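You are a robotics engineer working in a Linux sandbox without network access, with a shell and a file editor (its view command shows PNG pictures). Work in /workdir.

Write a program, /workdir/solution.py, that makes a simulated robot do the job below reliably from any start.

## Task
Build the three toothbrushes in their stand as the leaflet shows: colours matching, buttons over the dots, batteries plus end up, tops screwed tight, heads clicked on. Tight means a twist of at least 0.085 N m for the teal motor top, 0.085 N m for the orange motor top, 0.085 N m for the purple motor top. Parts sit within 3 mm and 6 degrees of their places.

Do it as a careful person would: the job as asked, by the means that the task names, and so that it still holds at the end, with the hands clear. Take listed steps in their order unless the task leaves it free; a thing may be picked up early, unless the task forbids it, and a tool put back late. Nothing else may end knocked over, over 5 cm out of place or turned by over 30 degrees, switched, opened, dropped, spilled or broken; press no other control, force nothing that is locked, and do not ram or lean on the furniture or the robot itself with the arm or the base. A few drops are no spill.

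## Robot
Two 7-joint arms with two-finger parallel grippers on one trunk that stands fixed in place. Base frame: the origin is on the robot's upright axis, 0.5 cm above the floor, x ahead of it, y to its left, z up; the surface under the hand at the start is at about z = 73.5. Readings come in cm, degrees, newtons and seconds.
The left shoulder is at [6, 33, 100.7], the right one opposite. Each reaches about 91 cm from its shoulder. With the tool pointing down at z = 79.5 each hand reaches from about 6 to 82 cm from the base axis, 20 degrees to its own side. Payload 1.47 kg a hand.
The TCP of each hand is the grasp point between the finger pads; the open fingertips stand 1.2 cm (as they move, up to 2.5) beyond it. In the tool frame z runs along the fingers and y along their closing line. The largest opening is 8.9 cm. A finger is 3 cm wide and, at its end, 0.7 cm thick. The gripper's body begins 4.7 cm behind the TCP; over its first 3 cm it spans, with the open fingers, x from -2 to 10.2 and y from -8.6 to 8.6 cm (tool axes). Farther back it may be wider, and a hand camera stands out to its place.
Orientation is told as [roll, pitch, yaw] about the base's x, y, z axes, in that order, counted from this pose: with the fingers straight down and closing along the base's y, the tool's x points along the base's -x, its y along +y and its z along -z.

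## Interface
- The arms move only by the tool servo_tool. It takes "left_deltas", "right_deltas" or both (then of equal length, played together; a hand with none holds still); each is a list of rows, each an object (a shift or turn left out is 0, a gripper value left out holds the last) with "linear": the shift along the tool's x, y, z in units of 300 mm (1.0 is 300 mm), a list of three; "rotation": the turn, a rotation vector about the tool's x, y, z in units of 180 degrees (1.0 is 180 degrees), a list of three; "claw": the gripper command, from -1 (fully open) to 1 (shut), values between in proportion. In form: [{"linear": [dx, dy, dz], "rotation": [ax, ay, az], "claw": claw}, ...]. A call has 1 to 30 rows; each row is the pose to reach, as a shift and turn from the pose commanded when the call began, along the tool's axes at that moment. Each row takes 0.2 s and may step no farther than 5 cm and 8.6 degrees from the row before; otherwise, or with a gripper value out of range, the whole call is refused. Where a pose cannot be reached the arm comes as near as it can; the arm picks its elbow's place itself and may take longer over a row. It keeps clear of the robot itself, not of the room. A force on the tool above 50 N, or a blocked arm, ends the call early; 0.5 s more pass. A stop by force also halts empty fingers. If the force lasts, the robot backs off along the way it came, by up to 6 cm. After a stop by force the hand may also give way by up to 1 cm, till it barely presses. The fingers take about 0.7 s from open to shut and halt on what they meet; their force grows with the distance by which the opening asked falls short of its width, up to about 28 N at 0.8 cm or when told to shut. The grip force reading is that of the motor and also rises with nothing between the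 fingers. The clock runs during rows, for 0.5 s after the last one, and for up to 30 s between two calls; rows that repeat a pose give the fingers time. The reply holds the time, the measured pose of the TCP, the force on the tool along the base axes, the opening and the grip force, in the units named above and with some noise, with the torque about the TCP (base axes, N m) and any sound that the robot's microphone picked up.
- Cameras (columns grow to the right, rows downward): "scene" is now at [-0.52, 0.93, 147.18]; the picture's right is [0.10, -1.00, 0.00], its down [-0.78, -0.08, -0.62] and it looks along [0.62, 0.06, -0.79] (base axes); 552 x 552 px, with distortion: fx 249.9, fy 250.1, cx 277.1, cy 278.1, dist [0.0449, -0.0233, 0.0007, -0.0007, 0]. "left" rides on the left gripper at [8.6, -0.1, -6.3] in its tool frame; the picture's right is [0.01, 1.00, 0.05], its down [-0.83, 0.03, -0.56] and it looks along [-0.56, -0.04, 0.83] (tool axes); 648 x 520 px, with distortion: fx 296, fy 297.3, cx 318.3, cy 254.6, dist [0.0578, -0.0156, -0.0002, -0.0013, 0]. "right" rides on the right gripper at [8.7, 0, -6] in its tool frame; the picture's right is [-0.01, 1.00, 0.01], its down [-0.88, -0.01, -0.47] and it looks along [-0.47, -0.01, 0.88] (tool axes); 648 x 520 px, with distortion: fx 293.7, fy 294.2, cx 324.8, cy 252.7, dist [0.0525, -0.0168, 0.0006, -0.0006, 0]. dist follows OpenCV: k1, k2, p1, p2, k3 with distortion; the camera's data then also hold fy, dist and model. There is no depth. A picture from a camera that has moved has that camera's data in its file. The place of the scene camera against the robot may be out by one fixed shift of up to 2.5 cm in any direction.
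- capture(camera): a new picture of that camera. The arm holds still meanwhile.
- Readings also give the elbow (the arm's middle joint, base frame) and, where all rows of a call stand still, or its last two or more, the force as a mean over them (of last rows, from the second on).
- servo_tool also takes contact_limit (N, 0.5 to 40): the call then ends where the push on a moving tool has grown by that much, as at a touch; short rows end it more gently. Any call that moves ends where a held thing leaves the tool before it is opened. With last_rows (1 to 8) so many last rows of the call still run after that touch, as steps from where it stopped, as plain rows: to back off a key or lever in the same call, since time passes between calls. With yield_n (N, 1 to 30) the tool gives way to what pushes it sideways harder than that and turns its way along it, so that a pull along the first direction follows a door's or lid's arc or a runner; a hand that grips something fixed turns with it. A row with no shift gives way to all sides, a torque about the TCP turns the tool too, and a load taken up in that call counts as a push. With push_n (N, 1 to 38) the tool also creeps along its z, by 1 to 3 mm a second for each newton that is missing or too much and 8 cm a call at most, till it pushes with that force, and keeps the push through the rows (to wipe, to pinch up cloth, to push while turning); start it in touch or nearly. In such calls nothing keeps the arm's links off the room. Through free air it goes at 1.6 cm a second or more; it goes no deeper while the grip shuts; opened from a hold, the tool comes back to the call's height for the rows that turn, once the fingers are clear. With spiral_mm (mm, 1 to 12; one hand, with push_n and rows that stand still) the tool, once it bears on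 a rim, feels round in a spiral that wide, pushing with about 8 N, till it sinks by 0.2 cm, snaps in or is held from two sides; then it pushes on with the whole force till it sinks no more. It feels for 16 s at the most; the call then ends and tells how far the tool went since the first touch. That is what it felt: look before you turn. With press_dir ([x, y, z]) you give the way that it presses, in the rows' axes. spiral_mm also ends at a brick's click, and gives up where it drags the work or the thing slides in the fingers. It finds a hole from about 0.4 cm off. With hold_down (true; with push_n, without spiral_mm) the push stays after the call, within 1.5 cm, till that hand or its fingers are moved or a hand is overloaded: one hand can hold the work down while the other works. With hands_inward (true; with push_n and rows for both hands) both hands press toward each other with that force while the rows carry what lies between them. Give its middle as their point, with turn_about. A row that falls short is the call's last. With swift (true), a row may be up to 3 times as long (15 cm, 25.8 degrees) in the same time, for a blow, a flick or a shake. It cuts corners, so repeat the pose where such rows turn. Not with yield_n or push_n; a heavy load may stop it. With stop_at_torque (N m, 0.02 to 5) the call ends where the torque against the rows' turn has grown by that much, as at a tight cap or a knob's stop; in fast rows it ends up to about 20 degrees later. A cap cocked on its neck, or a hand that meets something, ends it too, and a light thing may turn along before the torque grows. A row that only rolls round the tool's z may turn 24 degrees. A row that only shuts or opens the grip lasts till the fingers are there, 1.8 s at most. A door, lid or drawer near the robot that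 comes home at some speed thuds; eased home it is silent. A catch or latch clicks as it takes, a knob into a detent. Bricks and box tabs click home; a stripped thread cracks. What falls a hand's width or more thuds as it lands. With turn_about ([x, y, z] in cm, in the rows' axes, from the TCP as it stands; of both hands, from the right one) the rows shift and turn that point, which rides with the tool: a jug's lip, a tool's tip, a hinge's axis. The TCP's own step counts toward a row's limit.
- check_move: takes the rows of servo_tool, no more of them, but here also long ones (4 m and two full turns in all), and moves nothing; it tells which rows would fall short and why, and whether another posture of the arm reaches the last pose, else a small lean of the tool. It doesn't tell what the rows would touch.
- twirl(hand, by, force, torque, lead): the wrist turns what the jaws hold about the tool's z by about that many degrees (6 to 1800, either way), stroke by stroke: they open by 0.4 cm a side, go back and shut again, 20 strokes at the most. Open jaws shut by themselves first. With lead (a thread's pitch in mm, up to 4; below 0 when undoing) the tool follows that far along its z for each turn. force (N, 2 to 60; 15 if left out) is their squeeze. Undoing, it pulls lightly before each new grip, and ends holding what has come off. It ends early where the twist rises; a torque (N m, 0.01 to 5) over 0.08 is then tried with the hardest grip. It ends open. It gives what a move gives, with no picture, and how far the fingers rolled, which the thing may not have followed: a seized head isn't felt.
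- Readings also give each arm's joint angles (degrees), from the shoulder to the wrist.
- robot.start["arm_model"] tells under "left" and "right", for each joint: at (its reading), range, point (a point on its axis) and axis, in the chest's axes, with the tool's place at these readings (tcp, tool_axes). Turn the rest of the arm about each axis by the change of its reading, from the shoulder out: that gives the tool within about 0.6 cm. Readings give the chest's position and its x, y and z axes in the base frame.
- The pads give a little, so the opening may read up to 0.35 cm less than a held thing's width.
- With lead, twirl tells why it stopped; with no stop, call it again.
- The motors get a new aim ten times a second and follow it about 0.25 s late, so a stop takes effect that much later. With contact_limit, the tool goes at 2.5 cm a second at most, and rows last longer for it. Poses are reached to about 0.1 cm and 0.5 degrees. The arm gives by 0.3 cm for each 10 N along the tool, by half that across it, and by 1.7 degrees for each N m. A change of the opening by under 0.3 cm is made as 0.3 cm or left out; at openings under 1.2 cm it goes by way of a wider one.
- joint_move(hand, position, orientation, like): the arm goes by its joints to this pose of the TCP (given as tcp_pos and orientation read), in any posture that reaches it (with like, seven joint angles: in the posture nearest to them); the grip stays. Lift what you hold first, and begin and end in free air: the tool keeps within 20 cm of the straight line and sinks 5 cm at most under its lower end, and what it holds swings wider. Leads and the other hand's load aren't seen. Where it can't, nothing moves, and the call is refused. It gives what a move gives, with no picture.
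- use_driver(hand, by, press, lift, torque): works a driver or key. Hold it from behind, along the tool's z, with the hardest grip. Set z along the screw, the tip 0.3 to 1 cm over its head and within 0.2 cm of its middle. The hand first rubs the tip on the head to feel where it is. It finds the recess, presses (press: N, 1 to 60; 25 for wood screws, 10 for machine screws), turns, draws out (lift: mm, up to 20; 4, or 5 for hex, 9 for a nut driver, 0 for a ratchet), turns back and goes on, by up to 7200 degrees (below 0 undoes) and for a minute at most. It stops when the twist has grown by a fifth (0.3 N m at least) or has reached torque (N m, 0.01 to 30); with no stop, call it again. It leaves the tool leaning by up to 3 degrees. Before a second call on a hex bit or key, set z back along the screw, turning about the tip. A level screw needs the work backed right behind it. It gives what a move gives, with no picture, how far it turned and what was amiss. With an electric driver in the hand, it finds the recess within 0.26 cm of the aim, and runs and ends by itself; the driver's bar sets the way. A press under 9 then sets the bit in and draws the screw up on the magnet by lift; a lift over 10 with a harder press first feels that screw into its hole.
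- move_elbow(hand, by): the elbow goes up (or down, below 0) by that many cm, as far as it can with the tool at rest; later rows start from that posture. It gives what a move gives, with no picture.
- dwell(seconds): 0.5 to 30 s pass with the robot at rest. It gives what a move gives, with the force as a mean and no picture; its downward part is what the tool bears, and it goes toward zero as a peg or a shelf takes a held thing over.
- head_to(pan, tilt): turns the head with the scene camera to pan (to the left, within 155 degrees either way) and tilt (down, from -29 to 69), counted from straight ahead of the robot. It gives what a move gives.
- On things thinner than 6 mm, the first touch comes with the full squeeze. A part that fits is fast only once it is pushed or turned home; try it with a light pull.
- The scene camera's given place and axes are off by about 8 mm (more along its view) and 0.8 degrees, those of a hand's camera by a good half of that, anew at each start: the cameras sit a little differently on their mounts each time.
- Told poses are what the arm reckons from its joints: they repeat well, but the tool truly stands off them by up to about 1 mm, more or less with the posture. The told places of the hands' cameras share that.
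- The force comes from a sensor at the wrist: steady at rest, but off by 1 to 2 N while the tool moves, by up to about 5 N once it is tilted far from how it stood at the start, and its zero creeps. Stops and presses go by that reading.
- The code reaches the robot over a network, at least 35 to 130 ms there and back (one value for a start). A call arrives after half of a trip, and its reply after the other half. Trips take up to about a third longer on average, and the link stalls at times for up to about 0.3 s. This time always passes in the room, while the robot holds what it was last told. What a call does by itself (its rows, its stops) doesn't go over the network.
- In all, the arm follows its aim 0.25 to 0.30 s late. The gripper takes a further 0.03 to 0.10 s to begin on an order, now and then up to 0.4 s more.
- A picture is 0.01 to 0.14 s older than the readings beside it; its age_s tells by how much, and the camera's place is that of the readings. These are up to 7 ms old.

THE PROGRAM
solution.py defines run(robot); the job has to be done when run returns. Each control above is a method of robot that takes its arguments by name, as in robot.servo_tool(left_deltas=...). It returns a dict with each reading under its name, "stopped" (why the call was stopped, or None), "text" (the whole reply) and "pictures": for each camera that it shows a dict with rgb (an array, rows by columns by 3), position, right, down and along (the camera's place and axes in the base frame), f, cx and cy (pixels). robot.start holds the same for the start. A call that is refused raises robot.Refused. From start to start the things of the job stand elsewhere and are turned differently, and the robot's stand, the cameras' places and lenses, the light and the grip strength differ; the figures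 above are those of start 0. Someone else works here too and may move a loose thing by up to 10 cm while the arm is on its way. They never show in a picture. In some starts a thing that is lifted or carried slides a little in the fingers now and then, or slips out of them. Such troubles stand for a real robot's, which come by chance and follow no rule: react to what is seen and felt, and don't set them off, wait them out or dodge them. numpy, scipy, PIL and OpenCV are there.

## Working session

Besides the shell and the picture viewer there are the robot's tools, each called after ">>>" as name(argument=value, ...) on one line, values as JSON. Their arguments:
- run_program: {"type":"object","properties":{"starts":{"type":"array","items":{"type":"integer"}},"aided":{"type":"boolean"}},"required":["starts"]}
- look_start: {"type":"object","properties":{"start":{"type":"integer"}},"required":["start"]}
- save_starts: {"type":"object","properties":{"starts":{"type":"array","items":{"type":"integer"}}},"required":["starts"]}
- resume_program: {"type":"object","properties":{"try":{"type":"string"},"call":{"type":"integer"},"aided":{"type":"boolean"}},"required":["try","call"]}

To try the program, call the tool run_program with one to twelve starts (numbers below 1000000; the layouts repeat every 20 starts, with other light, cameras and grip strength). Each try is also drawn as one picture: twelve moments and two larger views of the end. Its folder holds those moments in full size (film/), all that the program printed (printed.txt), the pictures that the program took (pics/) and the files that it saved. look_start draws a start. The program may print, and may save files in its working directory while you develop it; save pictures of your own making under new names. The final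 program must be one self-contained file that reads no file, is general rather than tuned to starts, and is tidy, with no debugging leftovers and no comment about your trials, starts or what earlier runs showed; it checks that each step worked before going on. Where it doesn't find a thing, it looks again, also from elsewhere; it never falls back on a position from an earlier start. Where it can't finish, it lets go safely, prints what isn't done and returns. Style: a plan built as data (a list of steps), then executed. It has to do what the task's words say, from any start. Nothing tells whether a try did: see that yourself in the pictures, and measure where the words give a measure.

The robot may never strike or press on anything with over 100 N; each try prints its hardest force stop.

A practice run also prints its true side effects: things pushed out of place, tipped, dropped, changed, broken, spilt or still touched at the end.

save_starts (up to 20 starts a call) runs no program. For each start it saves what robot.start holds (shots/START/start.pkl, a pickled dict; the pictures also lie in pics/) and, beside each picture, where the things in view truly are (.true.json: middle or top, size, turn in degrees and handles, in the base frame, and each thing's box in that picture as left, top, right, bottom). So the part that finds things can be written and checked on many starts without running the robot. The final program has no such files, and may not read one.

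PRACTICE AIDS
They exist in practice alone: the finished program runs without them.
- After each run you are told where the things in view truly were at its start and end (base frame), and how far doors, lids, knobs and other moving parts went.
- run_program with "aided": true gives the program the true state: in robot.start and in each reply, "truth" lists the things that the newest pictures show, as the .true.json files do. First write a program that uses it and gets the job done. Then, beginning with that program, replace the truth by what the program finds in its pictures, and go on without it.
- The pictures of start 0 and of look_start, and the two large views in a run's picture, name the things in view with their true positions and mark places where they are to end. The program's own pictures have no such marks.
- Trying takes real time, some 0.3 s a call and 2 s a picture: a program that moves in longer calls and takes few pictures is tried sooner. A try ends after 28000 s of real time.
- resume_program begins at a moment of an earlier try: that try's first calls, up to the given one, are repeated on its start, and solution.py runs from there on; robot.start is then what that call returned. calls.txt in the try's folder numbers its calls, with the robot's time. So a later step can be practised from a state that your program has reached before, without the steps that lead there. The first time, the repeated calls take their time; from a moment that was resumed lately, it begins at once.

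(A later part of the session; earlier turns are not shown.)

>>> run_program(starts=[326,320,327,329,332,335], aided=true)

```text
start 326: the program ran to its end; ended at 1584 s after 1046 calls; force stops 0; side effects: none; picture: runs/040_start326/film.png
truly, at the start (base frame, cm): toothbrush stand middle [36.5, 1.4, 75.8], turned 104.0 degrees; teal toothbrush handle middle [52.0, 37.6, 77.7], turned -158.0 degrees; toothbrush battery middle [48.6, 4.7, 76.5], turned 96.0 degrees; orange toothbrush handle middle [50.8, -2.3, 77.7], turned -151.0 degrees; toothbrush battery middle [39.9, 27.9, 76.5], turned 18.0 degrees; purple toothbrush handle middle [54.1, -5.7, 77.7], turned 137.0 degrees; toothbrush battery middle [45.9, -5.1, 76.5], turned -157.0 degrees; teal motor top middle [49.5, -18.8, 75.2], turned -132.0 degrees; teal brush head middle [60.1, -22.6, 78.7], turned -88.0 degrees; orange motor top middle [48.6, 12.0, 75.2], turned 15.0 degrees; orange brush head middle [60.0, -12.5, 78.7], turned -93.0 degrees; purple motor top middle [55.2, -36.1, 75.2], turned 47.0 degrees; purple brush head middle [61.6, -15.2, 78.7], turned -88.0 degrees; battery block middle [51.3, 23.6, 74.9], turned -85.0 degrees; peg block middle [61.7, -18.1, 75.3], turned -89.0 degrees; leaflet middle [80.8, -11.5, 87.3], turned -77.0 degrees
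truly, at the end (base frame, cm): toothbrush stand middle [36.5, 1.4, 75.8], turned 103.0 degrees; teal toothbrush handle middle [37.9, -6.0, 79.3], turned 104.0 degrees; orange toothbrush handle middle [36.1, 1.2, 79.3], turned 104.0 degrees; purple toothbrush handle middle [34.4, 8.5, 79.3], turned 103.0 degrees; teal motor top middle [37.9, -6.0, 84.9], turned -168.0 degrees; teal brush head middle [38.1, -5.9, 89.5], turned 104.0 degrees; orange motor top middle [36.1, 1.2, 84.9], turned -173.0 degrees; orange brush head middle [36.4, 1.3, 89.5], turned 102.0 degrees; purple motor top middle [34.4, 8.5, 84.9], turned 175.0 degrees; purple brush head middle [34.6, 8.5, 89.5], turned 105.0 degrees; battery block middle [51.3, 23.6, 74.9], turned -85.0 degrees
All done.

start 320: the program ran to its end; ended at 1489 s after 943 calls; force stops 0; side effects: none; picture: runs/040_start320/film.png
truly, at the start (base frame, cm): toothbrush stand middle [58.6, 8.7, 75.3], turned -82.0 degrees; teal toothbrush handle middle [43.6, 8.9, 77.1], turned 4.0 degrees; toothbrush battery middle [61.6, 34.8, 76.0], turned -151.0 degrees; orange toothbrush handle middle [69.0, 23.8, 77.1], turned -70.0 degrees; toothbrush battery middle [67.5, 42.7, 76.0], turned 0.0 degrees; purple toothbrush handle middle [37.8, 19.2, 77.1], turned 69.0 degrees; toothbrush battery middle [70.6, 6.7, 76.0], turned -31.0 degrees; teal motor top middle [75.4, -26.8, 74.6], turned 76.0 degrees; teal brush head middle [63.1, -15.0, 78.0], turned -80.0 degrees; orange motor top middle [70.0, 16.1, 74.7], turned 131.0 degrees; orange brush head middle [63.4, -10.0, 78.0], turned -90.0 degrees; purple motor top middle [55.6, -28.7, 74.7], turned -143.0 degrees; purple brush head middle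 [65.0, -21.4, 78.0], turned -99.0 degrees; battery block middle [54.0, 34.6, 74.4], turned -73.0 degrees; peg block middle [63.9, -15.8, 74.7], turned -85.0 degrees
truly, at the end (base frame, cm): toothbrush stand middle [58.6, 8.7, 75.3], turned -82.0 degrees; teal toothbrush handle middle [58.0, 16.0, 78.7], turned -81.0 degrees; orange toothbrush handle middle [59.0, 8.7, 78.7], turned -81.0 degrees; purple toothbrush handle middle [60.1, 1.5, 78.7], turned -81.0 degrees; teal motor top middle [58.0, 16.0, 84.2], turned 56.0 degrees; teal brush head middle [57.8, 15.9, 88.8], turned -81.0 degrees; orange motor top middle [59.0, 8.7, 84.2], turned 91.0 degrees; orange brush head middle [58.8, 8.7, 88.8], turned -81.0 degrees; purple motor top middle [60.1, 1.5, 84.2], turned 112.0 degrees; purple brush head middle [59.9, 1.5, 88.8], turned -81.0 degrees; battery block middle [54.0, 34.6, 74.4], turned -73.0 degrees
All done.

start 327: the program ran to its end; ended at 1741 s after 1160 calls; force stops 0; side effects: none; picture: runs/040_start327/film.png
truly, at the start (base frame, cm): toothbrush stand middle [57.9, 1.8, 76.1], turned 69.0 degrees; teal toothbrush handle middle [41.9, 18.4, 77.9], turned -100.0 degrees; toothbrush battery middle [52.8, 23.2, 76.8], turned 96.0 degrees; orange toothbrush handle middle [46.4, 3.5, 77.9], turned 137.0 degrees; toothbrush battery middle [41.2, 28.1, 76.8], turned 128.0 degrees; purple toothbrush handle middle [67.6, 1.6, 77.9], turned 8.0 degrees; toothbrush battery middle [70.3, 29.5, 76.8], turned -13.0 degrees; teal motor top middle [58.7, -32.5, 75.5], turned -149.0 degrees; teal brush head middle [76.8, -11.9, 78.8], turned -117.0 degrees; orange motor top middle [59.5, -16.0, 75.5], turned -163.0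 degrees; orange brush head middle [72.9, -22.1, 78.8], turned -107.0 degrees; purple motor top middle [51.1, -26.2, 75.5], turned -44.0 degrees; purple brush head middle [75.5, -14.8, 78.8], turned -119.0 degrees; peg block middle [74.4, -16.2, 75.5], turned -111.0 degrees; battery block middle [53.8, 29.8, 75.2], turned -34.0 degrees
truly, at the end (base frame, cm): toothbrush stand middle [58.0, 1.9, 76.1], turned 69.0 degrees; teal toothbrush handle middle [55.0, -4.9, 79.5], turned 69.0 degrees; orange toothbrush handle middle [57.6, 2.0, 79.5], turned 70.0 degrees; purple toothbrush handle middle [60.3, 8.9, 79.5], turned 71.0 degrees; teal motor top middle [55.0, -4.9, 85.1], turned 10.0 degrees; teal brush head middle [55.2, -4.9, 89.7], turned 67.0 degrees; orange motor top middle [57.6, 2.0, 85.1], turned 67.0 degrees; orange brush head middle [57.8, 1.9, 89.6], turned 68.0 degrees; purple motor top middle [60.3, 8.9, 85.1], turned -124.0 degrees; purple brush head middle [60.5, 8.8, 89.6], turned 69.0 degrees; battery block middle [53.8, 29.8, 75.2], turned -34.0 degrees
All done.

start 329: the program ran to its end; ended at 1548 s after 954 calls; force stops 0; side effects: none; picture: runs/040_start329/film.png
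truly, at the start (base frame, cm): toothbrush stand middle [62.0, 0.1, 75.4], turned -92.0 degrees; teal toothbrush handle middle [81.4, -0.1, 77.3], turned -2.0 degrees; toothbrush battery middle [76.0, 9.4, 76.1], turned 100.0 degrees; orange toothbrush handle middle [38.6, 28.2, 77.3], turned 73.0 degrees; toothbrush battery middle [44.3, -4.8, 76.1], turned -159.0 degrees; purple toothbrush handle middle [75.4, -4.9, 77.3], turned -39.0 degrees; toothbrush battery middle [49.1, 1.5, 76.1], turned -97.0 degrees; teal motor top middle [61.3, -41.2, 74.7], turned -60.0 degrees; teal brush head middle [70.8, -17.4, 78.2], turned -65.0 degrees; orange motor top middle [51.0, -8.0, 74.8], turned 17.0 degrees; orange brush head middle [70.8, -20.8, 78.2], turned -62.0 degrees; purple motor top middle [55.3, -18.2, 74.8], turned -9.0 degrees; purple brush head middle [74.3, -22.3, 78.2], turned -81.0 degrees; battery block middle [62.0, 26.4, 74.5], turned -84.0 degrees; peg block middle [72.6, -19.4, 74.8], turned -76.0 degrees
truly, at the end (base frame, cm): toothbrush stand middle [62.0, 0.1, 75.4], turned -92.0 degrees; teal toothbrush handle middle [62.7, 7.6, 78.9], turned -92.0 degrees; orange toothbrush handle middle [62.5, 0.1, 78.9], turned -91.0 degrees; purple toothbrush handle middle [62.1, -7.5, 78.9], turned -91.0 degrees; teal motor top middle [62.7, 7.6, 84.6], turned -88.0 degrees; teal brush head middle [66.0, -10.2, 75.4], turned -63.0 degrees; orange motor top middle [62.5, 0.1, 84.6], turned -95.0 degrees; orange brush head middle [70.8, -20.8, 78.2], turned -62.0 degrees; purple motor top middle [62.1, -7.5, 84.6], turned -54.0 degrees; purple brush head middle [74.3, -22.3, 78.2], turned -81.0 degrees
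Not done: set the teal brush's head on; click the teal brush's head home; set th

start 332: the program ran to its end; ended at 2063 s after 1367 calls; force stops 0; side effects: none; picture: runs/040_start332/film.png
truly, at the start (base frame, cm): toothbrush stand middle [51.8, -1.4, 75.3], turned -96.0 degrees; teal toothbrush handle middle [32.8, 0.7, 77.3], turned -66.0 degrees; toothbrush battery middle [67.5, 20.2, 76.0], turned -65.0 degrees; orange toothbrush handle middle [40.3, 1.2, 77.3], turned -71.0 degrees; toothbrush battery middle [35.5, 25.0, 76.0], turned -123.0 degrees; purple toothbrush handle middle [64.9, 6.8, 77.3], turned -8.0 degrees; toothbrush battery middle [53.8, 32.2, 76.0], turned -47.0 degrees; teal motor top middle [58.7, -15.5, 74.6], turned 140.0 degrees; teal brush head middle [58.9, -27.2, 78.2], turned -114.0 degrees; orange motor top middle [46.1, -43.4, 74.6], turned 68.0 degrees; orange brush head middle [58.4, -36.1, 78.2], turned -95.0 degrees; purple motor top middle [37.9, -6.0, 74.6], turned 157.0 degrees; purple brush head middle [59.4, -30.5, 78.2], turned -55.0 degrees; peg block middle [58.1, -32.7, 74.6], turned -91.0 degrees; battery block middle [59.4, 23.9, 76.0], turned -107.0 degrees
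truly, at the end (base frame, cm): toothbrush stand middle [51.7, -1.5, 75.3], turned -96.0 degrees; teal toothbrush handle middle [52.9, 6.3, 79.0], turned -96.0 degrees; orange toothbrush handle middle [52.1, -1.5, 79.0], turned -96.0 degrees; purple toothbrush handle middle [51.3, -9.4, 79.0], turned -96.0 degrees; teal motor top middle [52.9, 6.3, 84.9], turned 24.0 degrees; teal brush head middle [52.7, 6.3, 89.9], turned -96.0 degrees; orange motor top middle [52.1, -1.6, 84.9], turned 148.0 degrees; orange brush head middle [51.9, -1.5, 89.9], turned -95.0 degrees; purple motor top middle [51.3, -9.4, 84.9], turned 18.0 degrees; purple brush head middle [51.1, -9.4, 89.9], turned -96.0 degrees; peg block middle [58.1, -32.7, 74.6], turned -91.0 degrees; battery block middle [59.4, 23.9, 76.0], turned -107.0 degrees
All done.

start 335: the program ran to its end; ended at 1675 s after 1095 calls; force stops 0; side effects: none; picture: runs/040_start335/film.png
truly, at the start (base frame, cm): toothbrush stand middle [46.8, 7.5, 75.2], turned -1.0 degrees; teal toothbrush handle middle [37.9, 22.6, 77.1], turned -74.0 degrees; toothbrush battery middle [42.6, 29.6, 75.9], turned -121.0 degrees; orange toothbrush handle middle [34.7, 42.1, 77.1], turned -93.0 degrees; toothbrush battery middle [58.3, 39.3, 75.9], turned -49.0 degrees; purple toothbrush handle middle [40.1, 36.7, 77.1], turned 43.0 degrees; toothbrush battery middle [58.5, 23.3, 75.9], turned 120.0 degrees; teal motor top middle [44.5, -7.7, 74.6], turned 8.0 degrees; teal brush head middle [44.1, -20.2, 78.0], turned -48.0 degrees; orange motor top middle [56.6, -14.2, 74.6], turned -172.0 degrees; orange brush head middle [45.2, -22.7, 78.0], turned -27.0 degrees; purple motor top middle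 [59.1, -20.5, 74.6], turned 39.0 degrees; purple brush head middle [39.1, -19.6, 78.0], turned -26.0 degrees; battery block middle [51.6, 30.8, 74.4], turned -80.0 degrees; peg block middle [42.6, -21.1, 74.7], turned -40.0 degrees; leaflet middle [77.6, 14.6, 86.8], turned -73.0 degrees
truly, at the end (base frame, cm): toothbrush stand middle [46.8, 7.4, 75.2], turned -1.0 degrees; teal toothbrush handle middle [39.7, 8.0, 78.6], turned -1.0 degrees; orange toothbrush handle middle [46.9, 7.8, 78.6], turned -1.0 degrees; purple toothbrush handle middle [54.1, 7.7, 78.6], turned -3.0 degrees; teal motor top middle [39.7, 8.0, 84.0], turned 148.0 degrees; teal brush head middle [39.7, 7.8, 88.6], turned -1.0 degrees; orange motor top middle [46.9, 7.8, 84.0], turned 15.0 degrees; orange brush head middle [46.9, 7.6, 88.6], turned -1.0 degrees; purple motor top middle [54.1, 7.7, 84.0], turned -153.0 degrees; purple brush head middle [54.1, 7.4, 88.6], turned -4.0 degrees; battery block middle [51.6, 30.8, 74.4], turned -80.0 degrees; peg block middle [42.6, -21.1, 74.7], turned -40.0 degrees
All done.
```

```bash
cd /workdir && ./sm 040_start329 | cut -c1-220 | tail -60; wc -l src/*.py
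```

```text
=== 040_start329
[176 288s] NUDGE orange handle 0 0.23 [ 0.   -0.04  1.72] [-4.2, -2.8, 8.6] [(-93.0, 80.6, 0), (-92.0, 75.4, 0)]
[178 292s] NUDGE orange handle 10 9.63 [ 0.03 -0.   -0.02] [-5.1, -3.8, 10.7] [(-84.0, 78.9, 0), (-92.0, 75.4, 0)]
[480 816s] REFUSED joint_move it found no way there; nothing moved [ 50.38  38.42   0.63 110.96  66.44 -48.49 -31.19]
[481 819s] REFUSED joint_move it found no way there; nothing moved [ 50.38  38.42   0.63 110.96  66.44 -48.49 -31.19]
[609 1036s] SETBACK the seat of the purple top has moved
[648 1095s] REFUSED joint_move it found no way there; nothing moved [ 46.96  27.16  -1.   122.32  65.54 -47.4  -30.43]
[649 1097s] REFUSED joint_move it found no way there; nothing moved [ 46.96  27.16  -1.   122.32  65.54 -47.4  -30.43]
[783 1318s] SETBACK fumbled
[892 1457s] SETBACK no hand can take the teal head
[914 1491s] SETBACK no hand can take the teal head
[936 1524s] SETBACK no hand can take the teal head
   22 src/00_head.py
   52 src/10_geometry.py
   70 src/20_shapes.py
  244 src/30_vision.py
   76 src/33_maps.py
  367 src/35_world.py
  370 src/40_arm.py
  232 src/50_planning.py
  374 src/60_work.py
   69 src/90_run.py
 1876 total
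```

```bash
cd /workdir && ./dg 040_start329 740 900 220 | tail -70; ls runs 2>/dev/null | tail; ls
```

```text
[748 1269s] back 27.10 0.16 668.70 [(-54.0, 84.6, 0), (-91.0, 78.9, 0), (-92.0, 75.4, 0)]
[750 1272s] == turn the button of the purple handle over its dot cpu 88
[761 1283s] confirm purple handle 2 0.73 0.73  moved [-0.02 -0.01 -0.03] [-0.04 -0.19  0.36] ERR[0.02 0.05 0.  ] yaw 0.4 tilt 0.2/0
[761 1283s] front purple handle True ERR[ 0.02  0.05 -0.01] yaw 0.2 tilt 0.2/0
[761 1283s] inspect purple handle [ 0.01 -0.02 -0.07] [ 0.19 -0.04  1.26]
[761 1283s] == set the teal head on cpu 89
[769 1296s] confirm teal head 2 0.96 0.96  moved [ 0.14  0.09 -0.16] [ 0.    0.   -5.63] ERR[-0.07  0.02  0.03] yaw -0.1 tilt 0.0/0
[769 1296s] front teal head True ERR[-0.07  0.02  0.02] yaw -0.1 tilt 0.0/0
[769 1296s] route teal head [(2.6, 'right', 15, True, array([62.69,  7.6 ]))]
[773 1305s] there teal head False 0.95 ERR[-0.07  0.02  0.02] yaw -0.1 tilt 0.0/0
[775 1309s] gap teal head 1.40 1.20 27.90 [-0.6, 0.7, 0.2]
[777 1310s] gripped ERR[-0.06  0.08  0.02] yaw -0.1 tilt 0.1/0
[783 1318s] FUMBLE teal head [-2.18  4.66 -0.  ]
[783 1318s] SETBACK fumbled
[836 1375s] search teal head 0 12 0.57 
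[844 1389s] confirm teal head 2 0.13 0.13  moved [ 0.29 -0.77  0.06] [-0.    0.   -9.22] 
[844 1389s] search teal head 0 2 0.53 
[844 1389s] search teal head 0.70 2 0.48 
[844 1389s] search teal head 1.50 2 0.45 
[883 1436s] search teal head 0 12 0.41 
[883 1436s] search teal head 0.70 12 0.64 
[892 1457s] confirm teal head 2 0.83 0.83  moved [ 0.1   0.09 -0.14] [ 0.    0.   -0.04] ERR[-0.05 -0.03  0.11] yaw 44.6 tilt 68.3/67
[892 1457s] SETBACK no hand can take the teal head
038_start308
038_start309
039_start301
039_start306
040_start320
040_start326
040_start327
040_start329
040_start332
040_start335
build.sh
cs
data
dev
dg
ed.py
exp
pics
py
runs
shots
sm
solution.py
src
start0
tab.py
tab2.py
```

```bash
cd /workdir && cat src/00_head.py src/50_planning.py src/90_run.py
```

```text
"""Build three toothbrushes in their stand: handles, batteries, motor tops, brush heads.

The hand cameras survey the table and are calibrated on the stand's three dots. Each part is
located by fitting its shape to close views, carried to its place and checked there. A part that
lies on its side, or that one hand cannot take all the way, is set down in between.
"""
from copy import copy
from dataclasses import astuple, dataclass, replace
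from functools import cached_property, partial
from itertools import batched, pairwise, permutations, product
from operator import itemgetter

import cv2
import numpy as np
from numpy.linalg import inv, norm
from scipy.optimize import least_squares
from scipy.spatial import ConvexHull, KDTree
from scipy.spatial.transform import Rotation


class Setback(Exception):
    """A step did not work out as it should; it may be tried again."""


# ------------------------------------------------------------------ planning

LIFT = 6.5  # how far over a resting part the hand comes and goes
OPENING = 1.5  # how much wider than a part the fingers open
LOOKING_GAP = 6.0
DETOUR = 2.0  # the cost of setting a part down on the way
LEANS = (0, 15, 30, 45, 55, 65, 75, 85, 98, 110, 125)  # of the fingers from a part's axis


@dataclass
class Grip:
    """A way for a hand to hold a part."""
    arm: Arm
    lean: float  # above 0 the camera is on the side of the part's tip
    grasp: np.ndarray  # the tool's pose in the part's frame
    width: float  # of the part between the pads
    cost: float
    pose: np.ndarray = None  # of the part
    lift: float = 0.0
    posture: np.ndarray = None  # of the arm, that much higher
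    before: "Grip" = None  # the same grip where the part was before

    @property
    def hover(self):
        return shift(z=self.lift) @ self.pose @ self.grasp


def cheapest(grips, count):
    """The best grips, no two of them with the same hand and lean."""
    best = {}
    for grip in sorted(grips, key=lambda grip: grip.cost):
        best.setdefault((grip.arm, grip.lean), grip)
    return list(best.values())[:count]


class Planner:
    """Chooses grips, places to set parts down, and places to look from."""

    def __init__(self, world, arms):
        self.world, self.arms = world, arms

    def grips(self, part, rest):
        """The ways to take hold of a part that rests like this."""
        size, standing = self.world.measures(part), rest[2, 2] > 0.8
        pads = hand_boxes(size.width + OPENING)[:4]
        leans = {side * lean for lean in LEANS for side in (1, -1) if lean < 70 or not standing}
        sides = [(turn(z=spin), 0) for spin in range(0, 360, 15)]
        if part.kind == "handle" and standing:  # off its button, and off the ridges it rolls on
            sides = [(turn(z=spin), 0.2 * (not 30 < spin % 180 < 150) + 0.8 * (spin % 30 == 0))
                     for spin in range(0, 360, 15)]
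        if part.kind == "head":  # by its flats; where things are near, off centre or by its foot
            sides = [(side @ shift(z=along), -along)
                     for side, _ in sides for along in (-3, -4.2) if not standing]
            for spin, off in product(range(0, 360, 90), (0, -0.7, 0.7) if standing else [0]):
                sides.append((shift(y=-0.42) @ turn(z=spin) @ shift(off),
                              abs(off) + 0.7 * (spin % 180 == 0)))
        for lean, (side, extra) in product(sorted(leans), sides):
            sine, cosine = np.sin(np.radians(lean)), np.cos(np.radians(lean))
            fingers = turn(y=lean) @ DOWN @ shift(z=-TIP)
            upward, rolled = (rest @ side)[2, :2] * np.sign(lean)
            if standing:
                tips = shift(-sine, 0, size.grip_standing + PAD * abs(sine))
                cost = abs(lean) / 20
            elif upward > 0.75 and abs(rolled) < 0.14:  # as far round it as the table allows
                depth = size.width / 2 - 0.1 - PAD * abs(cosine)
                tips = shift(-np.sign(lean) * depth, 0, size.grip_lying)
                short = self.world.table + 0.25 - lowest(rest @ side @ tips @ fingers, pads)[0]
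                tips = shift(np.sign(lean) * max(short, 0) / upward) @ tips
                cost = abs(abs(lean) - 70) / 40 + 0.5 * (lean < 0)
            else:
                continue
            for arm in self.arms:
                yield Grip(arm, lean, side @ tips @ fingers, size.width, cost + extra)

    def end_grips(self, part):
        """Grips by both ends, for a lying part that has no room at its sides."""
        length = self.world.measures(part).length
        for arm, lean, side, off in product(self.arms, (0, -8, 8, -15, 15, -30, 30), (-90, 90),
                                            (0, -0.7, 0.7, -1.3, 1.3)):
            tool = (shift(*self.world.middle(part)) @ turn(z=heading(part.pose[:, 2]) + side)
                    @ turn(y=lean) @ DOWN @ shift(off))
            tool[2, 3] += self.world.table + 0.2 - lowest(tool, hand_boxes(length))[0]
            yield Grip(arm, lean, inv(part.pose) @ tool, length, 4 + abs(lean) / 15 + 2 * abs(off))

    def at(self, part, grips, poses, seated=False, lift=LIFT):
        """Those of the grips that are possible with the part at any of the poses."""
        obstacles = self.world.obstacles(part, *self.world.brush(part.colour) * seated)
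        groups, possible = {}, []
        for grip, pose in product(grips, poses):
            groups.setdefault((grip.arm, grip.width), []).append((grip, pose))
        for (arm, width), pairs in groups.items():
            rated = arm.rate([pose @ grip.grasp for grip, pose in pairs],
                             hand_boxes(width + OPENING), obstacles, lift)
            possible += [replace(grip, cost=grip.cost + cost, pose=pose, lift=lift, posture=posture,
                                 before=grip)
                         for (grip, pose), cost, posture in zip(pairs, *rated) if cost < np.inf]
        return possible

    def at_seat(self, part, grips):
        seats = spun(self.world.seat(part), 360 if part.has_front else 15)
        grips = [grip for grip in grips if grip.width == self.world.measures(part).width]
        return self.at(part, grips if part.has_front else cheapest(grips, 40), seats, seated=True,
                       lift=self.world.measures(part).sunk + 2)

    def spots(self, part, start):
        """Some roomy spots on the way to the stand, if possible in reach of both hands."""
        spots, rooms = self.world.free_spots(part)
        way = norm(spots - start[:2], axis=1) + norm(spots - self.world.stand[:2, 3], axis=1)
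        far = np.max([norm(spots - arm.chain.shoulder[:2], axis=1) for arm in self.arms], axis=0)
        costs, chosen = way / 20 - np.minimum(rooms, 9) + np.maximum(far - 60, 0) / 2, []
        for spot in spots[np.argsort(costs)]:
            if all(norm(spot - other) > 7 for other in chosen):
                chosen.append(spot)
        return chosen[:8]

    def stopovers(self, part, rest, start):
        """Poses at which to set a part down so that it rests like this, the best first."""
        middle = apply(rest, [0, 0, self.world.measures(part).length / 2]) * [1, 1, 0]
        return [shift(*spot) @ turn(z=yaw) @ shift(*-middle) @ rest
                for spot in self.spots(part, start) for yaw in range(0, 360, 45)]

    def picks(self, part):
        grips = [*self.grips(part, part.pose), *([] if part.standing else self.end_grips(part))]
        return self.at(part, grips, [part.pose])

    def blocker(self, part):
        """The loose neighbour that has to make way before a hand can take a part, if any."""
        def distance(other):
            return norm(self.world.body(other) - self.world.middle(part) - [0, 0, 7], axis=1).min()

        near = [other for other in self.world.known(part)
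                if not other.mounted and distance(other) < 9]
        return min(near, key=distance) if near and not self.picks(part) else None

    def route(self, part, aside=False):
        """The grip with which to put a part down next, and whether that is at its seat."""
        picks, ways = self.picks(part), []
        ready = part.kind == "top" or part.standing and (part.facing_known or not part.has_front)
        if ready and not aside:
            ways = [(grip.cost + abs(grip.posture - grip.before.posture).max() / 300, grip, True)
                    for grip in self.at_seat(part, picks)]
        lying = max(RESTS[part.kind], key=lambda rest: rest[2, :3] @ part.pose[2, :3])
        lying = shift(z=0.25) @ lying  # room for fingertips that reach far round it
        for rest in map(self.world.resting, [UPRIGHT] + [lying] * (not part.standing)):
            if any(cost < DETOUR + 1 for cost, _, _ in ways):
                break
            poses = self.stopovers(part, rest, part.pose[:3, 3])
            onward = self.grips(part, rest)
            if rest[2, 2] > 0.8 or part.kind == "top":
                onward = self.at_seat(part, onward)
            else:  # it is laid down only so that it can be stood up from there
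                stands = self.stopovers(part, self.world.resting(UPRIGHT), part.pose[:3, 3])[:16]
                onward = self.at(part, [replace(grip, cost=grip.cost + 25) for grip in onward
                                        if 55 <= grip.lean <= 75], stands)
            firsts = self.at(part, cheapest(picks, 4 if part.standing else 16), poses)
            seconds = self.at(part, cheapest(onward, 4), poses)
            for rank, pose in enumerate(poses):
                rest_cost = min((grip.cost for grip in seconds if grip.pose is pose), default=50)
                ways += [(DETOUR + grip.cost / 2 + rest_cost + rank / 60, grip, False)
                         for grip in firsts if grip.pose is pose]
        if not ways:
            raise Setback(f"no hand can take the {part}")
        dbg('route', part, [(round(c, 1), g.arm.side, g.lean, f, g.pose[:2, 3]) for c, g, f in [min(ways, key=lambda way: way[0])]])  #D
        return min(ways, key=itemgetter(0))[1:]

    def way_out(self, arm):
        """The grip with which a hand can set down what it holds."""
        grip = Grip(arm, 0, inv(arm.hold), arm.gap, 0)
        for rest in RESTS[arm.held.kind]:
            poses = self.stopovers(arm.held, self.world.resting(rest), arm.pose[:3, 3])
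            if grips := self.at(arm.held, [grip], poses):
                return cheapest(grips, 1)[0]
        raise Setback(f"there is no place to set the {arm.held} down")

    def on_brush(self, part):
        """The possible grips on the uppermost part of a brush."""
        size = self.world.measures(part)
        pose = part.pose if part.has_front else self.world.seat(part)
        lift = size.length - size.grip_standing + 1.2
        if grips := self.at(part, self.grips(part, UPRIGHT), [pose], seated=True, lift=lift):
            return grips
        raise Setback(f"no hand gets at the {part}")

    def stroke(self, top):
        """A grip on a mounted top from which the hand can screw it down, and by what angle."""
        ring = {(grip.arm, grip.lean, round(heading(grip.grasp[:, 1]) / 15) % 24): grip
                for grip in self.on_brush(top)}
        strokes = []
        for (arm, lean, index), first in ring.items():
            last, worst = first, first.cost
            for count in range(1, 11):
                grip = ring.get((arm, lean, (index - count) % 24))
                if grip is None or abs(grip.posture - last.posture).max() > 45:
                    break
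                last, worst = grip, max(worst, grip.cost)
                strokes.append((worst + 12 / count, first, 15 * count))
        if not strokes:
            raise Setback(f"no hand can turn the {top}")
        return min(strokes, key=itemgetter(0))[1:]

    def stance(self, arms, options, gap, headroom):
        """The best of some poses for a hand, each with its cost: (arm, tool, posture) or None."""
        least, best = np.inf, None
        for arm in arms:
            boxes = arm.boxes() if arm.held else np.vstack([hand_boxes(gap), hand_boxes(0)])
            choices = [(tool, extra + 0.7 * arm.parked) for tool, extra in options(arm)
                       if lowest(tool, boxes) > self.world.table + headroom]
            for batch in batched(sorted(choices, key=lambda choice: choice[1]), 20):
                tools, extras = zip(*batch)
                if extras[0] < least:
                    costs, postures = arm.rate(tools, boxes, self.world.obstacles())
                    for cost, tool, posture in zip(costs + extras, tools, postures):
                        if cost < least:
                            least, best = cost, (arm, tool, posture)
        return best

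    def vantage(self, point, azimuth):
        """A stance from which a camera looks at a point from about this side."""
        def options(arm):
            for lean, yaw in product((0, 15, 30, 45), range(0, 360, 30)):
                tool = turn(z=arm.bearing(point)) @ turn(y=-lean) @ turn(z=yaw) @ DOWN
                for aside, slant in product(range(-90, 91, 30), (40, 25)):
                    ray = (turn(z=azimuth + aside) @ turn(y=slant))[:3, 2]
                    off = np.degrees(np.arccos(-ray @ tool[:3, :3] @ SIGHT))
                    for distance in (17, 20, 24, 29) * int(off < 22):
                        yield (shift(*point + distance * ray) @ tool @ shift(*-LENS),
                               (lean + off + 2 * abs(aside) - 2 * slant + 4 * distance) / 40)

        arms = [arm for arm in self.arms if arm.held] or self.arms
        return self.stance(arms, options, LOOKING_GAP, HEADROOM)


# ------------------------------------------------------------------- the plan

ATTEMPTS = 4


@dataclass
class Step:
    words: str
    action: callable
    arguments: tuple = ()


PREPARATION = [Step("survey the table", Assembler.survey),
               Step("calibrate the cameras on the stand", Assembler.calibrate),
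               Step("find the parts", Assembler.find_things)]
LET_GO = Step("let go", Assembler.free_hands)
WITHDRAW = Step("take the hands clear", Assembler.withdraw)

# The leaflet's stages; each is done for all three brushes before the next.
STAGES = [[("stand the {} in its socket", Assembler.mount, "handle")],
          [("put the {} in, plus end up", Assembler.mount, "battery")],
          [("set the {} on", Assembler.mount, "top"),
           ("screw the {} tight", Assembler.tighten, "top"),
           ("turn the button of the {} over its dot", Assembler.square, "handle")],
          [("set the {} on", Assembler.mount, "head"),
           ("click the {} home", Assembler.click, "head")],
          [("see that the button of the {} is still over its dot",
            partial(Assembler.square, tolerance=4.5), "handle")]]


def assembly_plan(world):
    """The steps for all brushes, the farthest first so that no hand reaches over a taller one."""
    colours = sorted(COLOURS, key=lambda colour: -world.socket(colour)[0, 3])
    return [Step(words.format(world.parts[kind, colour]), action, (world.parts[kind, colour],))
            for stage in STAGES for colour in colours for words, action, kind in stage]


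def attempt(assembler, step):
    """Try a step a few times; true once it is done."""
    for repeat in range(ATTEMPTS):
        try:
            if repeat:
                assembler.free_hands()
            step.action(assembler, *step.arguments)
            return True
        except Exception as setback:  # whatever it was, the hands must not stay in the work
            dbg('SETBACK', setback)  #D
            print(f"Could not {step.words}: {setback}.")
    return False


def execute(assembler, plan):
    """Do the steps in their order; gives those that are left undone."""
    for index, step in enumerate(plan):
        checkpoint(assembler, step)  #D
        if not attempt(assembler, step):
            attempt(assembler, LET_GO)
            return plan[index:]
    return []


def run(robot):
    assembler = Assembler(robot)
    if resumed(assembler): return execute(assembler, resumed(assembler))  #D
    undone = execute(assembler, PREPARATION) or execute(assembler, assembly_plan(assembler.world))
    undone += execute(assembler, [WITHDRAW])
    print("Not done: " + "; ".join(step.words for step in undone) if undone else "All done.")
```

```bash
cd /workdir && ls runs/040_start329 runs/040_start329/film | head -40; ls runs/040_start329/pics | tail -12; cat src/60_work.py
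```

```text
runs/040_start329:
calls.txt
ck.pkl
dbg.txt
film
film.png
log.pkl
pics
printed.txt
solution.py

runs/040_start329/film:
00_0s.png
01_35s.png
02_90s.png
03_160s.png
04_230s.png
05_363s.png
06_505s.png
07_786s.png
08_923s.png
09_1080s.png
10_1328s.png
11_1548s.png
968_right.json
968_right.png
973_right.json
973_right.png
978_right.json
978_right.png
987_right.json
987_right.png
990_right.json
990_right.png
995_right.json
995_right.png


# ------------------------------------------------------------------- the work

SNUG, TIGHT = 0.06, 0.15  # N m; the second is safely over the twist that is asked for
WIND_UP = 27.5  # how far a handle turns in its socket under that twist
THREAD = (240, 1200)  # a top has to get tight between these angles
# How far over its seat a part is lowered, may be when it is let go, and may be once it has settled.
LOWERED = {"handle": -0.2, "battery": 0.4, "top": 0.05, "head": 0.45}
RELEASE = {"handle": 0.8, "battery": 1.5, "top": 0.55, "head": 0.95}
SETTLED = {"handle": 0.25, "battery": 0.3, "top": 0.55, "head": 1.1}
PROBES = [shift(*turn(z=137.5 * k)[:3, 0] * np.sqrt(k) / 10) for k in range(12)]  # round a seat
NEAR_SEAT = np.array([0.3, 0.3, 0.4, 0.5, 0.5, 10])  # the slack of a mounted part

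# Where each hand looks from: distance and angle from its shoulder, and its lean.
SURVEY = [(36, 15, 10), (50, 12, 45), (50, -15, 45), (50, -40, 45), (38, -48, 10), (36, -15, 10)]
# How each hand looks at the stand: its yaw, roll and pitch, and its distance.
ORBIT = [(55, 15, 20, 13), (105, -15, -8, 12), (155, 0, 28, 19),
         (205, 18, -8, 12), (255, -15, 20, 13), (305, 0, -12, 18)]


class Assembler:
    """The steps of the job. Each checks its result and raises a Setback if that is amiss."""

    def __init__(self, robot):
        self.world, link = World(), Link(robot)
        self.arms = [Arm(link, side, self.world) for side in ("left", "right")]
        self.planner = Planner(self.world, self.arms)
        self.overview = []  # the views of the newest survey
        self.rounds = 0  # counts surveys and orbits, so that each looks from other places

    # Looking

    def bring(self, arm, tool, posture=None, gap=None):
        """Take a hand to a pose, with the other one out of its way."""
        for other in self.arms:
            if other is not arm:
                other.park()
        if gap is not None and not arm.held and arm.gap > gap + 0.3:
            arm.set_gap(gap)
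        arm.travel(tool, posture)
        if gap is not None and not arm.held and arm.gap < gap - 0.3:
            arm.set_gap(gap)

    def sweep(self):
        """Views of the whole table."""
        views, aside = [], 6 * ((self.rounds + 1) % 3 - 1)
        self.rounds += 1
        for arm, (distance, angle, lean) in product(self.arms, SURVEY):
            centre = shift(*arm.chain.shoulder[:2], self.world.table + 24.5)
            self.bring(arm, centre @ turn(z=angle * arm.outward + aside) @ shift(distance)
                       @ turn(z=180) @ turn(y=lean) @ DOWN, gap=0)
            views.append(arm.look())
        return views

    def look_at(self, point, azimuths):
        """Close views of a point from these sides, as far as the hands get there."""
        views = []
        for azimuth in azimuths:
            stance = self.planner.vantage(point, azimuth)
            if stance:
                self.bring(*stance, gap=LOOKING_GAP)
                views.append(stance[0].look())
        if not views:
            raise Setback("no camera gets near enough")
        return views

    def look_at_front(self, point):
        return self.look_at(point, heading(-self.world.stand[:, 1]) + np.array([-30, 30]))

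    def survey(self):
        self.overview = self.sweep()
        if not self.world.find_stand(self.overview):
            raise Setback("the stand is not to be seen")
        self.world.find_leaflet(self.overview)

    def calibrate(self):
        def options(arm):
            for lean, aside, back in product(range(0, 51, 10), (0, -25, 25), (0, 4, 8)):
                tool = (shift(*middle) @ turn(z=arm.bearing(middle)) @ turn(y=-lean)
                        @ turn(z=yaw + aside) @ turn(roll, pitch) @ shift(z=distance + back) @ DOWN)
                yield tool, (lean + abs(aside) + 3 * back) / 15

        views, middle = [], apply(self.world.stand, [0, -1, PLATE])
        for arm, (yaw, roll, pitch, distance) in product(self.arms[::-1], ORBIT):
            stance = self.planner.stance([arm], options, gap=0, headroom=10)
            if stance:
                self.bring(*stance, gap=0)
                views.append(arm.look())
        before = self.world.stand
        self.world.find_stand(views)
        unmoved = norm((self.world.stand - before)[:3, 3]) < 1.5
        if not unmoved:
            self.overview = self.sweep()
        agreeing = self.world.calibrate(views + self.overview)
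        dbg('calibrated', unmoved, [sum(v.arm is a for v in agreeing & set(views)) for a in self.arms], len(views), self.world.scale, versus_stand(self.world.stand, self.world))  #D
        if min(sum(view.arm is arm for view in agreeing & set(views)) for arm in self.arms) < 4:
            raise Setback("the views of the stand do not agree")

    def find_things(self):
        self.world.find_things(self.overview)
        missing = [str(part) for part in self.world.parts.values() if part.pose is None]
        if missing:
            self.overview = self.sweep()
            raise Setback(f"not to be seen: {', '.join(missing)}")

    def locate_stand(self):
        world = self.world
        views = self.look_at_front(world.stand[:3, 3])
        if world.confirm_stand(views):
            return
        if not (world.find_stand(views) or world.find_stand(self.sweep())):
            raise Setback("the stand is not to be seen")
        if not world.confirm_stand(self.look_at_front(world.stand[:3, 3])):
            raise Setback("the stand is not where it seemed to be")

    def locate(self, part):
        """Find out exactly how a loose part rests; false if it is nowhere on the table."""
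        world = self.world
        for _ in range(3):
            if part.pose is None and not world.search(part, self.sweep()):
                break
            middle = world.middle(part)
            sides = [60, 180, 300] if part.kind == "handle" else [120, 240]
            nearest = min(self.arms, key=lambda arm: arm.distance(middle))
            views = self.look_at(middle, nearest.bearing(middle) + np.array(sides))
            if world.confirm(part, views, world.slack(part, 0.5)):
                if part.has_front and part.standing:
                    world.find_front(part, views)
                return True
            world.search(part, views)
        return False

    def inspect(self, part):
        """Look at a part on its brush; gives its pose as seen from its seat, or None."""
        world = self.world
        views = self.look_at_front(world.middle(part))
        if not world.confirm_stand(views):
            raise Setback("the stand has moved")
        if not world.confirm(part, views, NEAR_SEAT):
            return None
        if part.has_front:
            world.find_front(part, views)
        dbg('inspect', part, (inv(world.seat(part)) @ part.pose)[:3, 3], rotvec(inv(world.seat(part)) @ part.pose))  #D
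        off = inv(world.seat(part)) @ part.pose
        if part.upright and norm(off[:2, 3]) < 0.6:
            part.pose = world.seat(part) @ shift(z=off[2, 3]) @ turn(z=rotvec(off)[2])
        return off if off[2, 3] > -0.6 else None

    def is_seated(self, part):
        """Find a part, on the table or on its brush; true if it sits there as it should."""
        if not part.mounted:
            if self.locate(part):
                return False
            part.pose, part.mounted = self.world.seat(part), True
        off = self.inspect(part)
        if off is None:
            part.pose, part.mounted = None, False
            raise Setback(f"the {part} is not to be seen")
        facing = not part.has_front or abs(rotvec(off)[2]) < 20
        return part.upright and facing and off[2, 3] < SETTLED[part.kind]

    # Carrying

    def close_on(self, part, grip):
        """Lower the open fingers round a part and shut them."""
        arm, tool = grip.arm, grip.pose @ grip.grasp
        if arm.slide(tool, step=0.5, contact_limit=6):
            arm.failed.append(tool)
            raise Setback(f"the fingers met something at the {part}")
        arm.set_gap(0)
        dbg('gap', part, arm.gap, grip.width, arm.read('grip_force'), arm.read('wrist_force'))  #D
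        if abs(arm.gap - grip.width) > 0.4:
            raise Setback(f"the fingers missed the {part}")

    def release(self, arm):
        arm.set_gap(arm.gap + OPENING)
        arm.held = None
        arm.rise(LIFT - 1)

    def pick(self, part, grip):
        world, arm = self.world, grip.arm
        self.bring(arm, grip.hover, grip.posture, grip.width + OPENING)
        if not world.still_there(part, arm.look()):
            raise Setback(f"the {part} has moved")
        self.close_on(part, grip)
        arm.held, arm.hold, arm.hold_view = part, inv(grip.grasp), arm.look()
        part.pose, part.mounted = None, False
        dbg('gripped', versus(part, arm.pose @ arm.hold, world))  #D
        arm.rise(grip.lift)
        if not arm.still_holds:
            raise Setback(f"the {part} slipped out of the fingers")

    def check_hold(self, arm):
        """See whether the held part is still there, and how far it has slid; gives the view."""
        view = arm.look()
        if not arm.still_holds:
            raise Setback(f"the {arm.held} slipped out of the fingers")
        move = slippage(placed(self.world.pieces(arm.held), arm.hold), arm.hold_view, view)
        dbg('hold' if np.allclose(move, np.eye(4)) else 'SLID', arm.held, np.array(slippage.dbg), (move @ arm.hold - arm.hold)[:3, 3], rotvec(move)[1], 'before', versus(arm.held, arm.pose @ arm.hold, self.world), 'after', versus(arm.held, arm.pose @ move @ arm.hold, self.world))  #D
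        arm.hold, arm.hold_view = move @ arm.hold, view
        return view

    def lower(self, arm, goal, mouth, depth):
        """Lower the held part till it bears on something; gives the tool's pose for its goal."""
        tool = goal @ inv(arm.hold)
        arm.slide(shift(z=mouth + 0.7) @ tool, step=0.5, contact_limit=6)
        arm.slide(shift(z=depth) @ tool, step=0.15, contact_limit=4)
        dbg('lowered', arm.held, (arm.pose - tool)[:3, 3], arm.read('wrist_force'), versus(arm.held, arm.pose @ arm.hold, self.world))  #D
        return tool

    def set_down(self, part, grip, anyhow=False):
        """Carry the held part to a spot on the table and let go of it there, if that is free."""
        arm = grip.arm
        self.bring(arm, grip.hover, grip.posture)
        self.check_hold(arm)
        if arm.over(self.lower(arm, grip.pose, 0.5, -0.6)) > 1.2 and not anyhow:
            self.world.blocks.append(apply(grip.pose, HULLS[part.kind]))
            raise Setback(f"something lies where the {part} was to be set down")
        part.pose = grip.pose
        self.release(arm)

    def goes_in(self, arm, tool, misses):
        """Nudge the held part if it has stopped short; true if it is on its way into its seat.

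        The more often it stops short, the likelier it is that it has only slid in the fingers.
        """
        allowed, foot = RELEASE[arm.held.kind], (tool @ arm.hold)[:3, 3]
        for angle in (0, 10, -10, 0) if arm.held.kind == "handle" else [0]:  # its foot is oval
            if arm.over(tool) > allowed and arm.still_holds:
                if abs(lacking := angle - rotvec(arm.pose @ inv(tool))[2]) > 2:
                    arm.swing(foot, lacking, 2, stop_at_torque=TIGHT)
                arm.nudge()
                dbg('NUDGE', arm.held, angle, rotvec(arm.pose @ inv(tool))[2], (arm.pose - tool)[:3, 3], arm.read('wrist_force'), yaws(arm.held.colour)[-2:])  #D
        return arm.over(tool) <= allowed + 0.06 * misses and arm.still_holds

    def goes_on(self, arm, tool, clicks):
        """Press the held head home if it gives, as it does only on its pin; true if it is on."""
        head, touch, allowed = arm.held, arm.over(tool), RELEASE["head"]
        if touch > allowed and arm.still_holds:
            arm.press(20, depth=0.5)
            dbg('NUDGE', arm.held, (arm.pose - tool)[:3, 3], arm.read('wrist_force'))  #D
        gives = arm.over(tool) <= max(allowed, touch - 0.3) and arm.still_holds
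        head.clicked = arm.link.clicks > clicks or gives and arm.press(36, arm.over(tool) + 0.5)
        dbg('pressed', head, head.clicked, (arm.pose - tool)[:3, 3], arm.read('wrist_force'), versus(head, arm.pose @ arm.hold, self.world))  #D
        beside_pin = -0.35 < arm.over(tool) < 0.15  # as low as its seat, yet with no click
        return head.clicked or gives and not beside_pin

    def set_on(self, part, grip):
        """Carry the held part to its seat, feel for the way in, and let go of it there."""
        world, arm, carrier = self.world, grip.arm, self.world.carrier(part)
        self.bring(arm, grip.hover, grip.posture)
        view, clicks = self.check_hold(arm), arm.link.clicks
        load = apply(arm.pose @ arm.hold, world.scale * HULLS[part.kind])
        if not (world.still_there(carrier, view, load) if carrier
                else world.confirm_stand([view], load)):
            raise Setback(f"the seat of the {part} has moved")
        goal = frame(grip.pose[:3, :3], world.seat(part)[:3, 3])
        for misses, probe in enumerate(PROBES):
            tool = self.lower(arm, probe @ goal, world.measures(part).sunk, LOWERED[part.kind])
            if (self.goes_on(arm, tool, clicks) if part.kind == "head"
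                    else self.goes_in(arm, tool, misses)):
                part.pose, part.mounted = goal, True
                self.release(arm)
                return
            arm.rise(0.7)
            self.check_hold(arm)
        arm.failed.append(tool)
        raise Setback(f"the {part} did not go down to its seat")

    def mount(self, part):
        for _ in range(5):
            if self.is_seated(part):
                return
            blocker = self.planner.blocker(part)
            load = blocker if blocker and self.locate(blocker) else part
            grip, seated = self.planner.route(load, aside=load is not part)
            self.pick(load, grip.before)
            (self.set_on if seated else self.set_down)(load, grip)
        raise Setback(f"the {part} is not seated")

    # Screwing and clicking

    def approach(self, part, grip):
        """Bring a hand over the uppermost part of a brush."""
        self.bring(grip.arm, grip.hover, grip.posture, grip.width + OPENING)
        if not self.world.still_there(part, grip.arm.look()):
            raise Setback(f"the {part} has moved")

    def tighten(self, top):
        """Screw a top down stroke by stroke, then turn the whole brush back to face the front."""
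        grip, sweep = self.planner.stroke(top)
        dbg('stroke', grip.arm.side, grip.lean, sweep, grip.cost)  #D
        arm, foot = grip.arm, apply(self.world.socket(top.colour), [0, 0, 1])
        self.approach(top, grip)
        idle, twist, turned = arm.twist(foot), 0, 0
        self.close_on(top, grip)
        while twist < TIGHT:
            if top.screwed > THREAD[1]:
                raise Setback(f"the {top} does not get tight")
            if turned > sweep - 3:
                arm.set_gap(arm.gap + 1)
                turned -= arm.swing(foot, turned, 8)
                idle = arm.twist(foot)
                arm.set_gap(0)
            angle = arm.swing(foot, turned - sweep, 5, stop_at_torque=SNUG) if twist < 0.04 else 0
            angle += arm.swing(foot, -2.5 if twist < 0.1 else -1.5, 1.25)
            turned, top.screwed, twist = turned - angle, top.screwed - angle, arm.twist(foot) - idle
            dbg('turn', turned, twist, arm.read('wrist_force'), yaws(top.colour))  #D
        if top.screwed < THREAD[0]:
            top.screwed -= arm.swing(foot, turned, 5)
            raise Setback(f"the {top} binds too early")
        unwound = arm.swing(foot, WIND_UP, 1, stop_at_torque=twist + SNUG)
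        dbg('back', unwound, twist, top.screwed, yaws(top.colour))  #D
        top.pose = self.world.seat(top)
        self.release(arm)
        if unwound < WIND_UP - 3:
            raise Setback("the handle jammed in its socket, which may have loosened the top")

    def square(self, handle, tolerance=2.0):
        """Turn a brush in its socket till its button is over the dot, within about this angle."""
        uppermost = self.world.brush(handle.colour)[-1]
        for leeway in range(4):
            off = self.inspect(handle)
            if off is None or not handle.facing_known or abs(rotvec(off)[2]) > 30:
                raise Setback(f"the button of the {handle} is not to be seen")
            if abs(rotvec(off)[2]) < tolerance + leeway / 2:
                return
            grip, = cheapest(self.planner.on_brush(uppermost), 1)
            self.approach(uppermost, grip)
            self.close_on(uppermost, grip)
            angle = -rotvec(off)[2] / (1 + uppermost.has_front)  # a head has to face the front, too
            grip.arm.swing(grip.pose[:3, 3], angle, 1, stop_at_torque=SNUG)
            uppermost.pose = uppermost.pose @ turn(z=angle)
            dbg('squared', yaws(handle.colour))  #D
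            self.release(grip.arm)
        raise Setback(f"the button of the {handle} is not over its dot")

    def click(self, head):
        """Press on a head with the fingertips, unless it clicked as it was set on."""
        if head.clicked:
            return
        grip, = cheapest(self.planner.on_brush(head), 1)
        self.approach(head, grip)
        arm, tip = grip.arm, apply(head.pose, [0, 0, self.world.measures(head).length])
        tool = frame(grip.hover[:3, :3], tip) @ shift(z=-TIP)
        arm.slide(shift(z=1.5) @ tool)
        arm.set_gap(0)
        arm.slide(shift(z=-1) @ tool, step=0.15, contact_limit=4)
        head.clicked = arm.press(43, depth=1.5)
        dbg('fingertips', head.clicked, (arm.pose - tool)[:3, 3], arm.read('wrist_force'))  #D
        arm.rise(3)
        off = self.inspect(head)
        if off is None or off[2, 3] > (0.35 if head.clicked else 0.12):
            raise Setback(f"the {head} did not click")

    # After a setback

    def free_hands(self):
        """Take the hands away from the work, and set down what they carry."""
        for arm in self.arms:
            if not arm.still_holds:
                arm.held = None
                arm.set_gap(arm.gap + OPENING * (arm.read("grip_force") > 10))
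            arm.rise(np.clip(20 - arm.height(arm.pose), 0, LIFT - 1))
        if self.world.extent is not None:
            self.locate_stand()
        for arm in self.arms:
            if arm.held:
                self.set_down(arm.held, self.planner.way_out(arm), anyhow=True)

    def withdraw(self):
        for arm in self.arms:
            arm.park()
```

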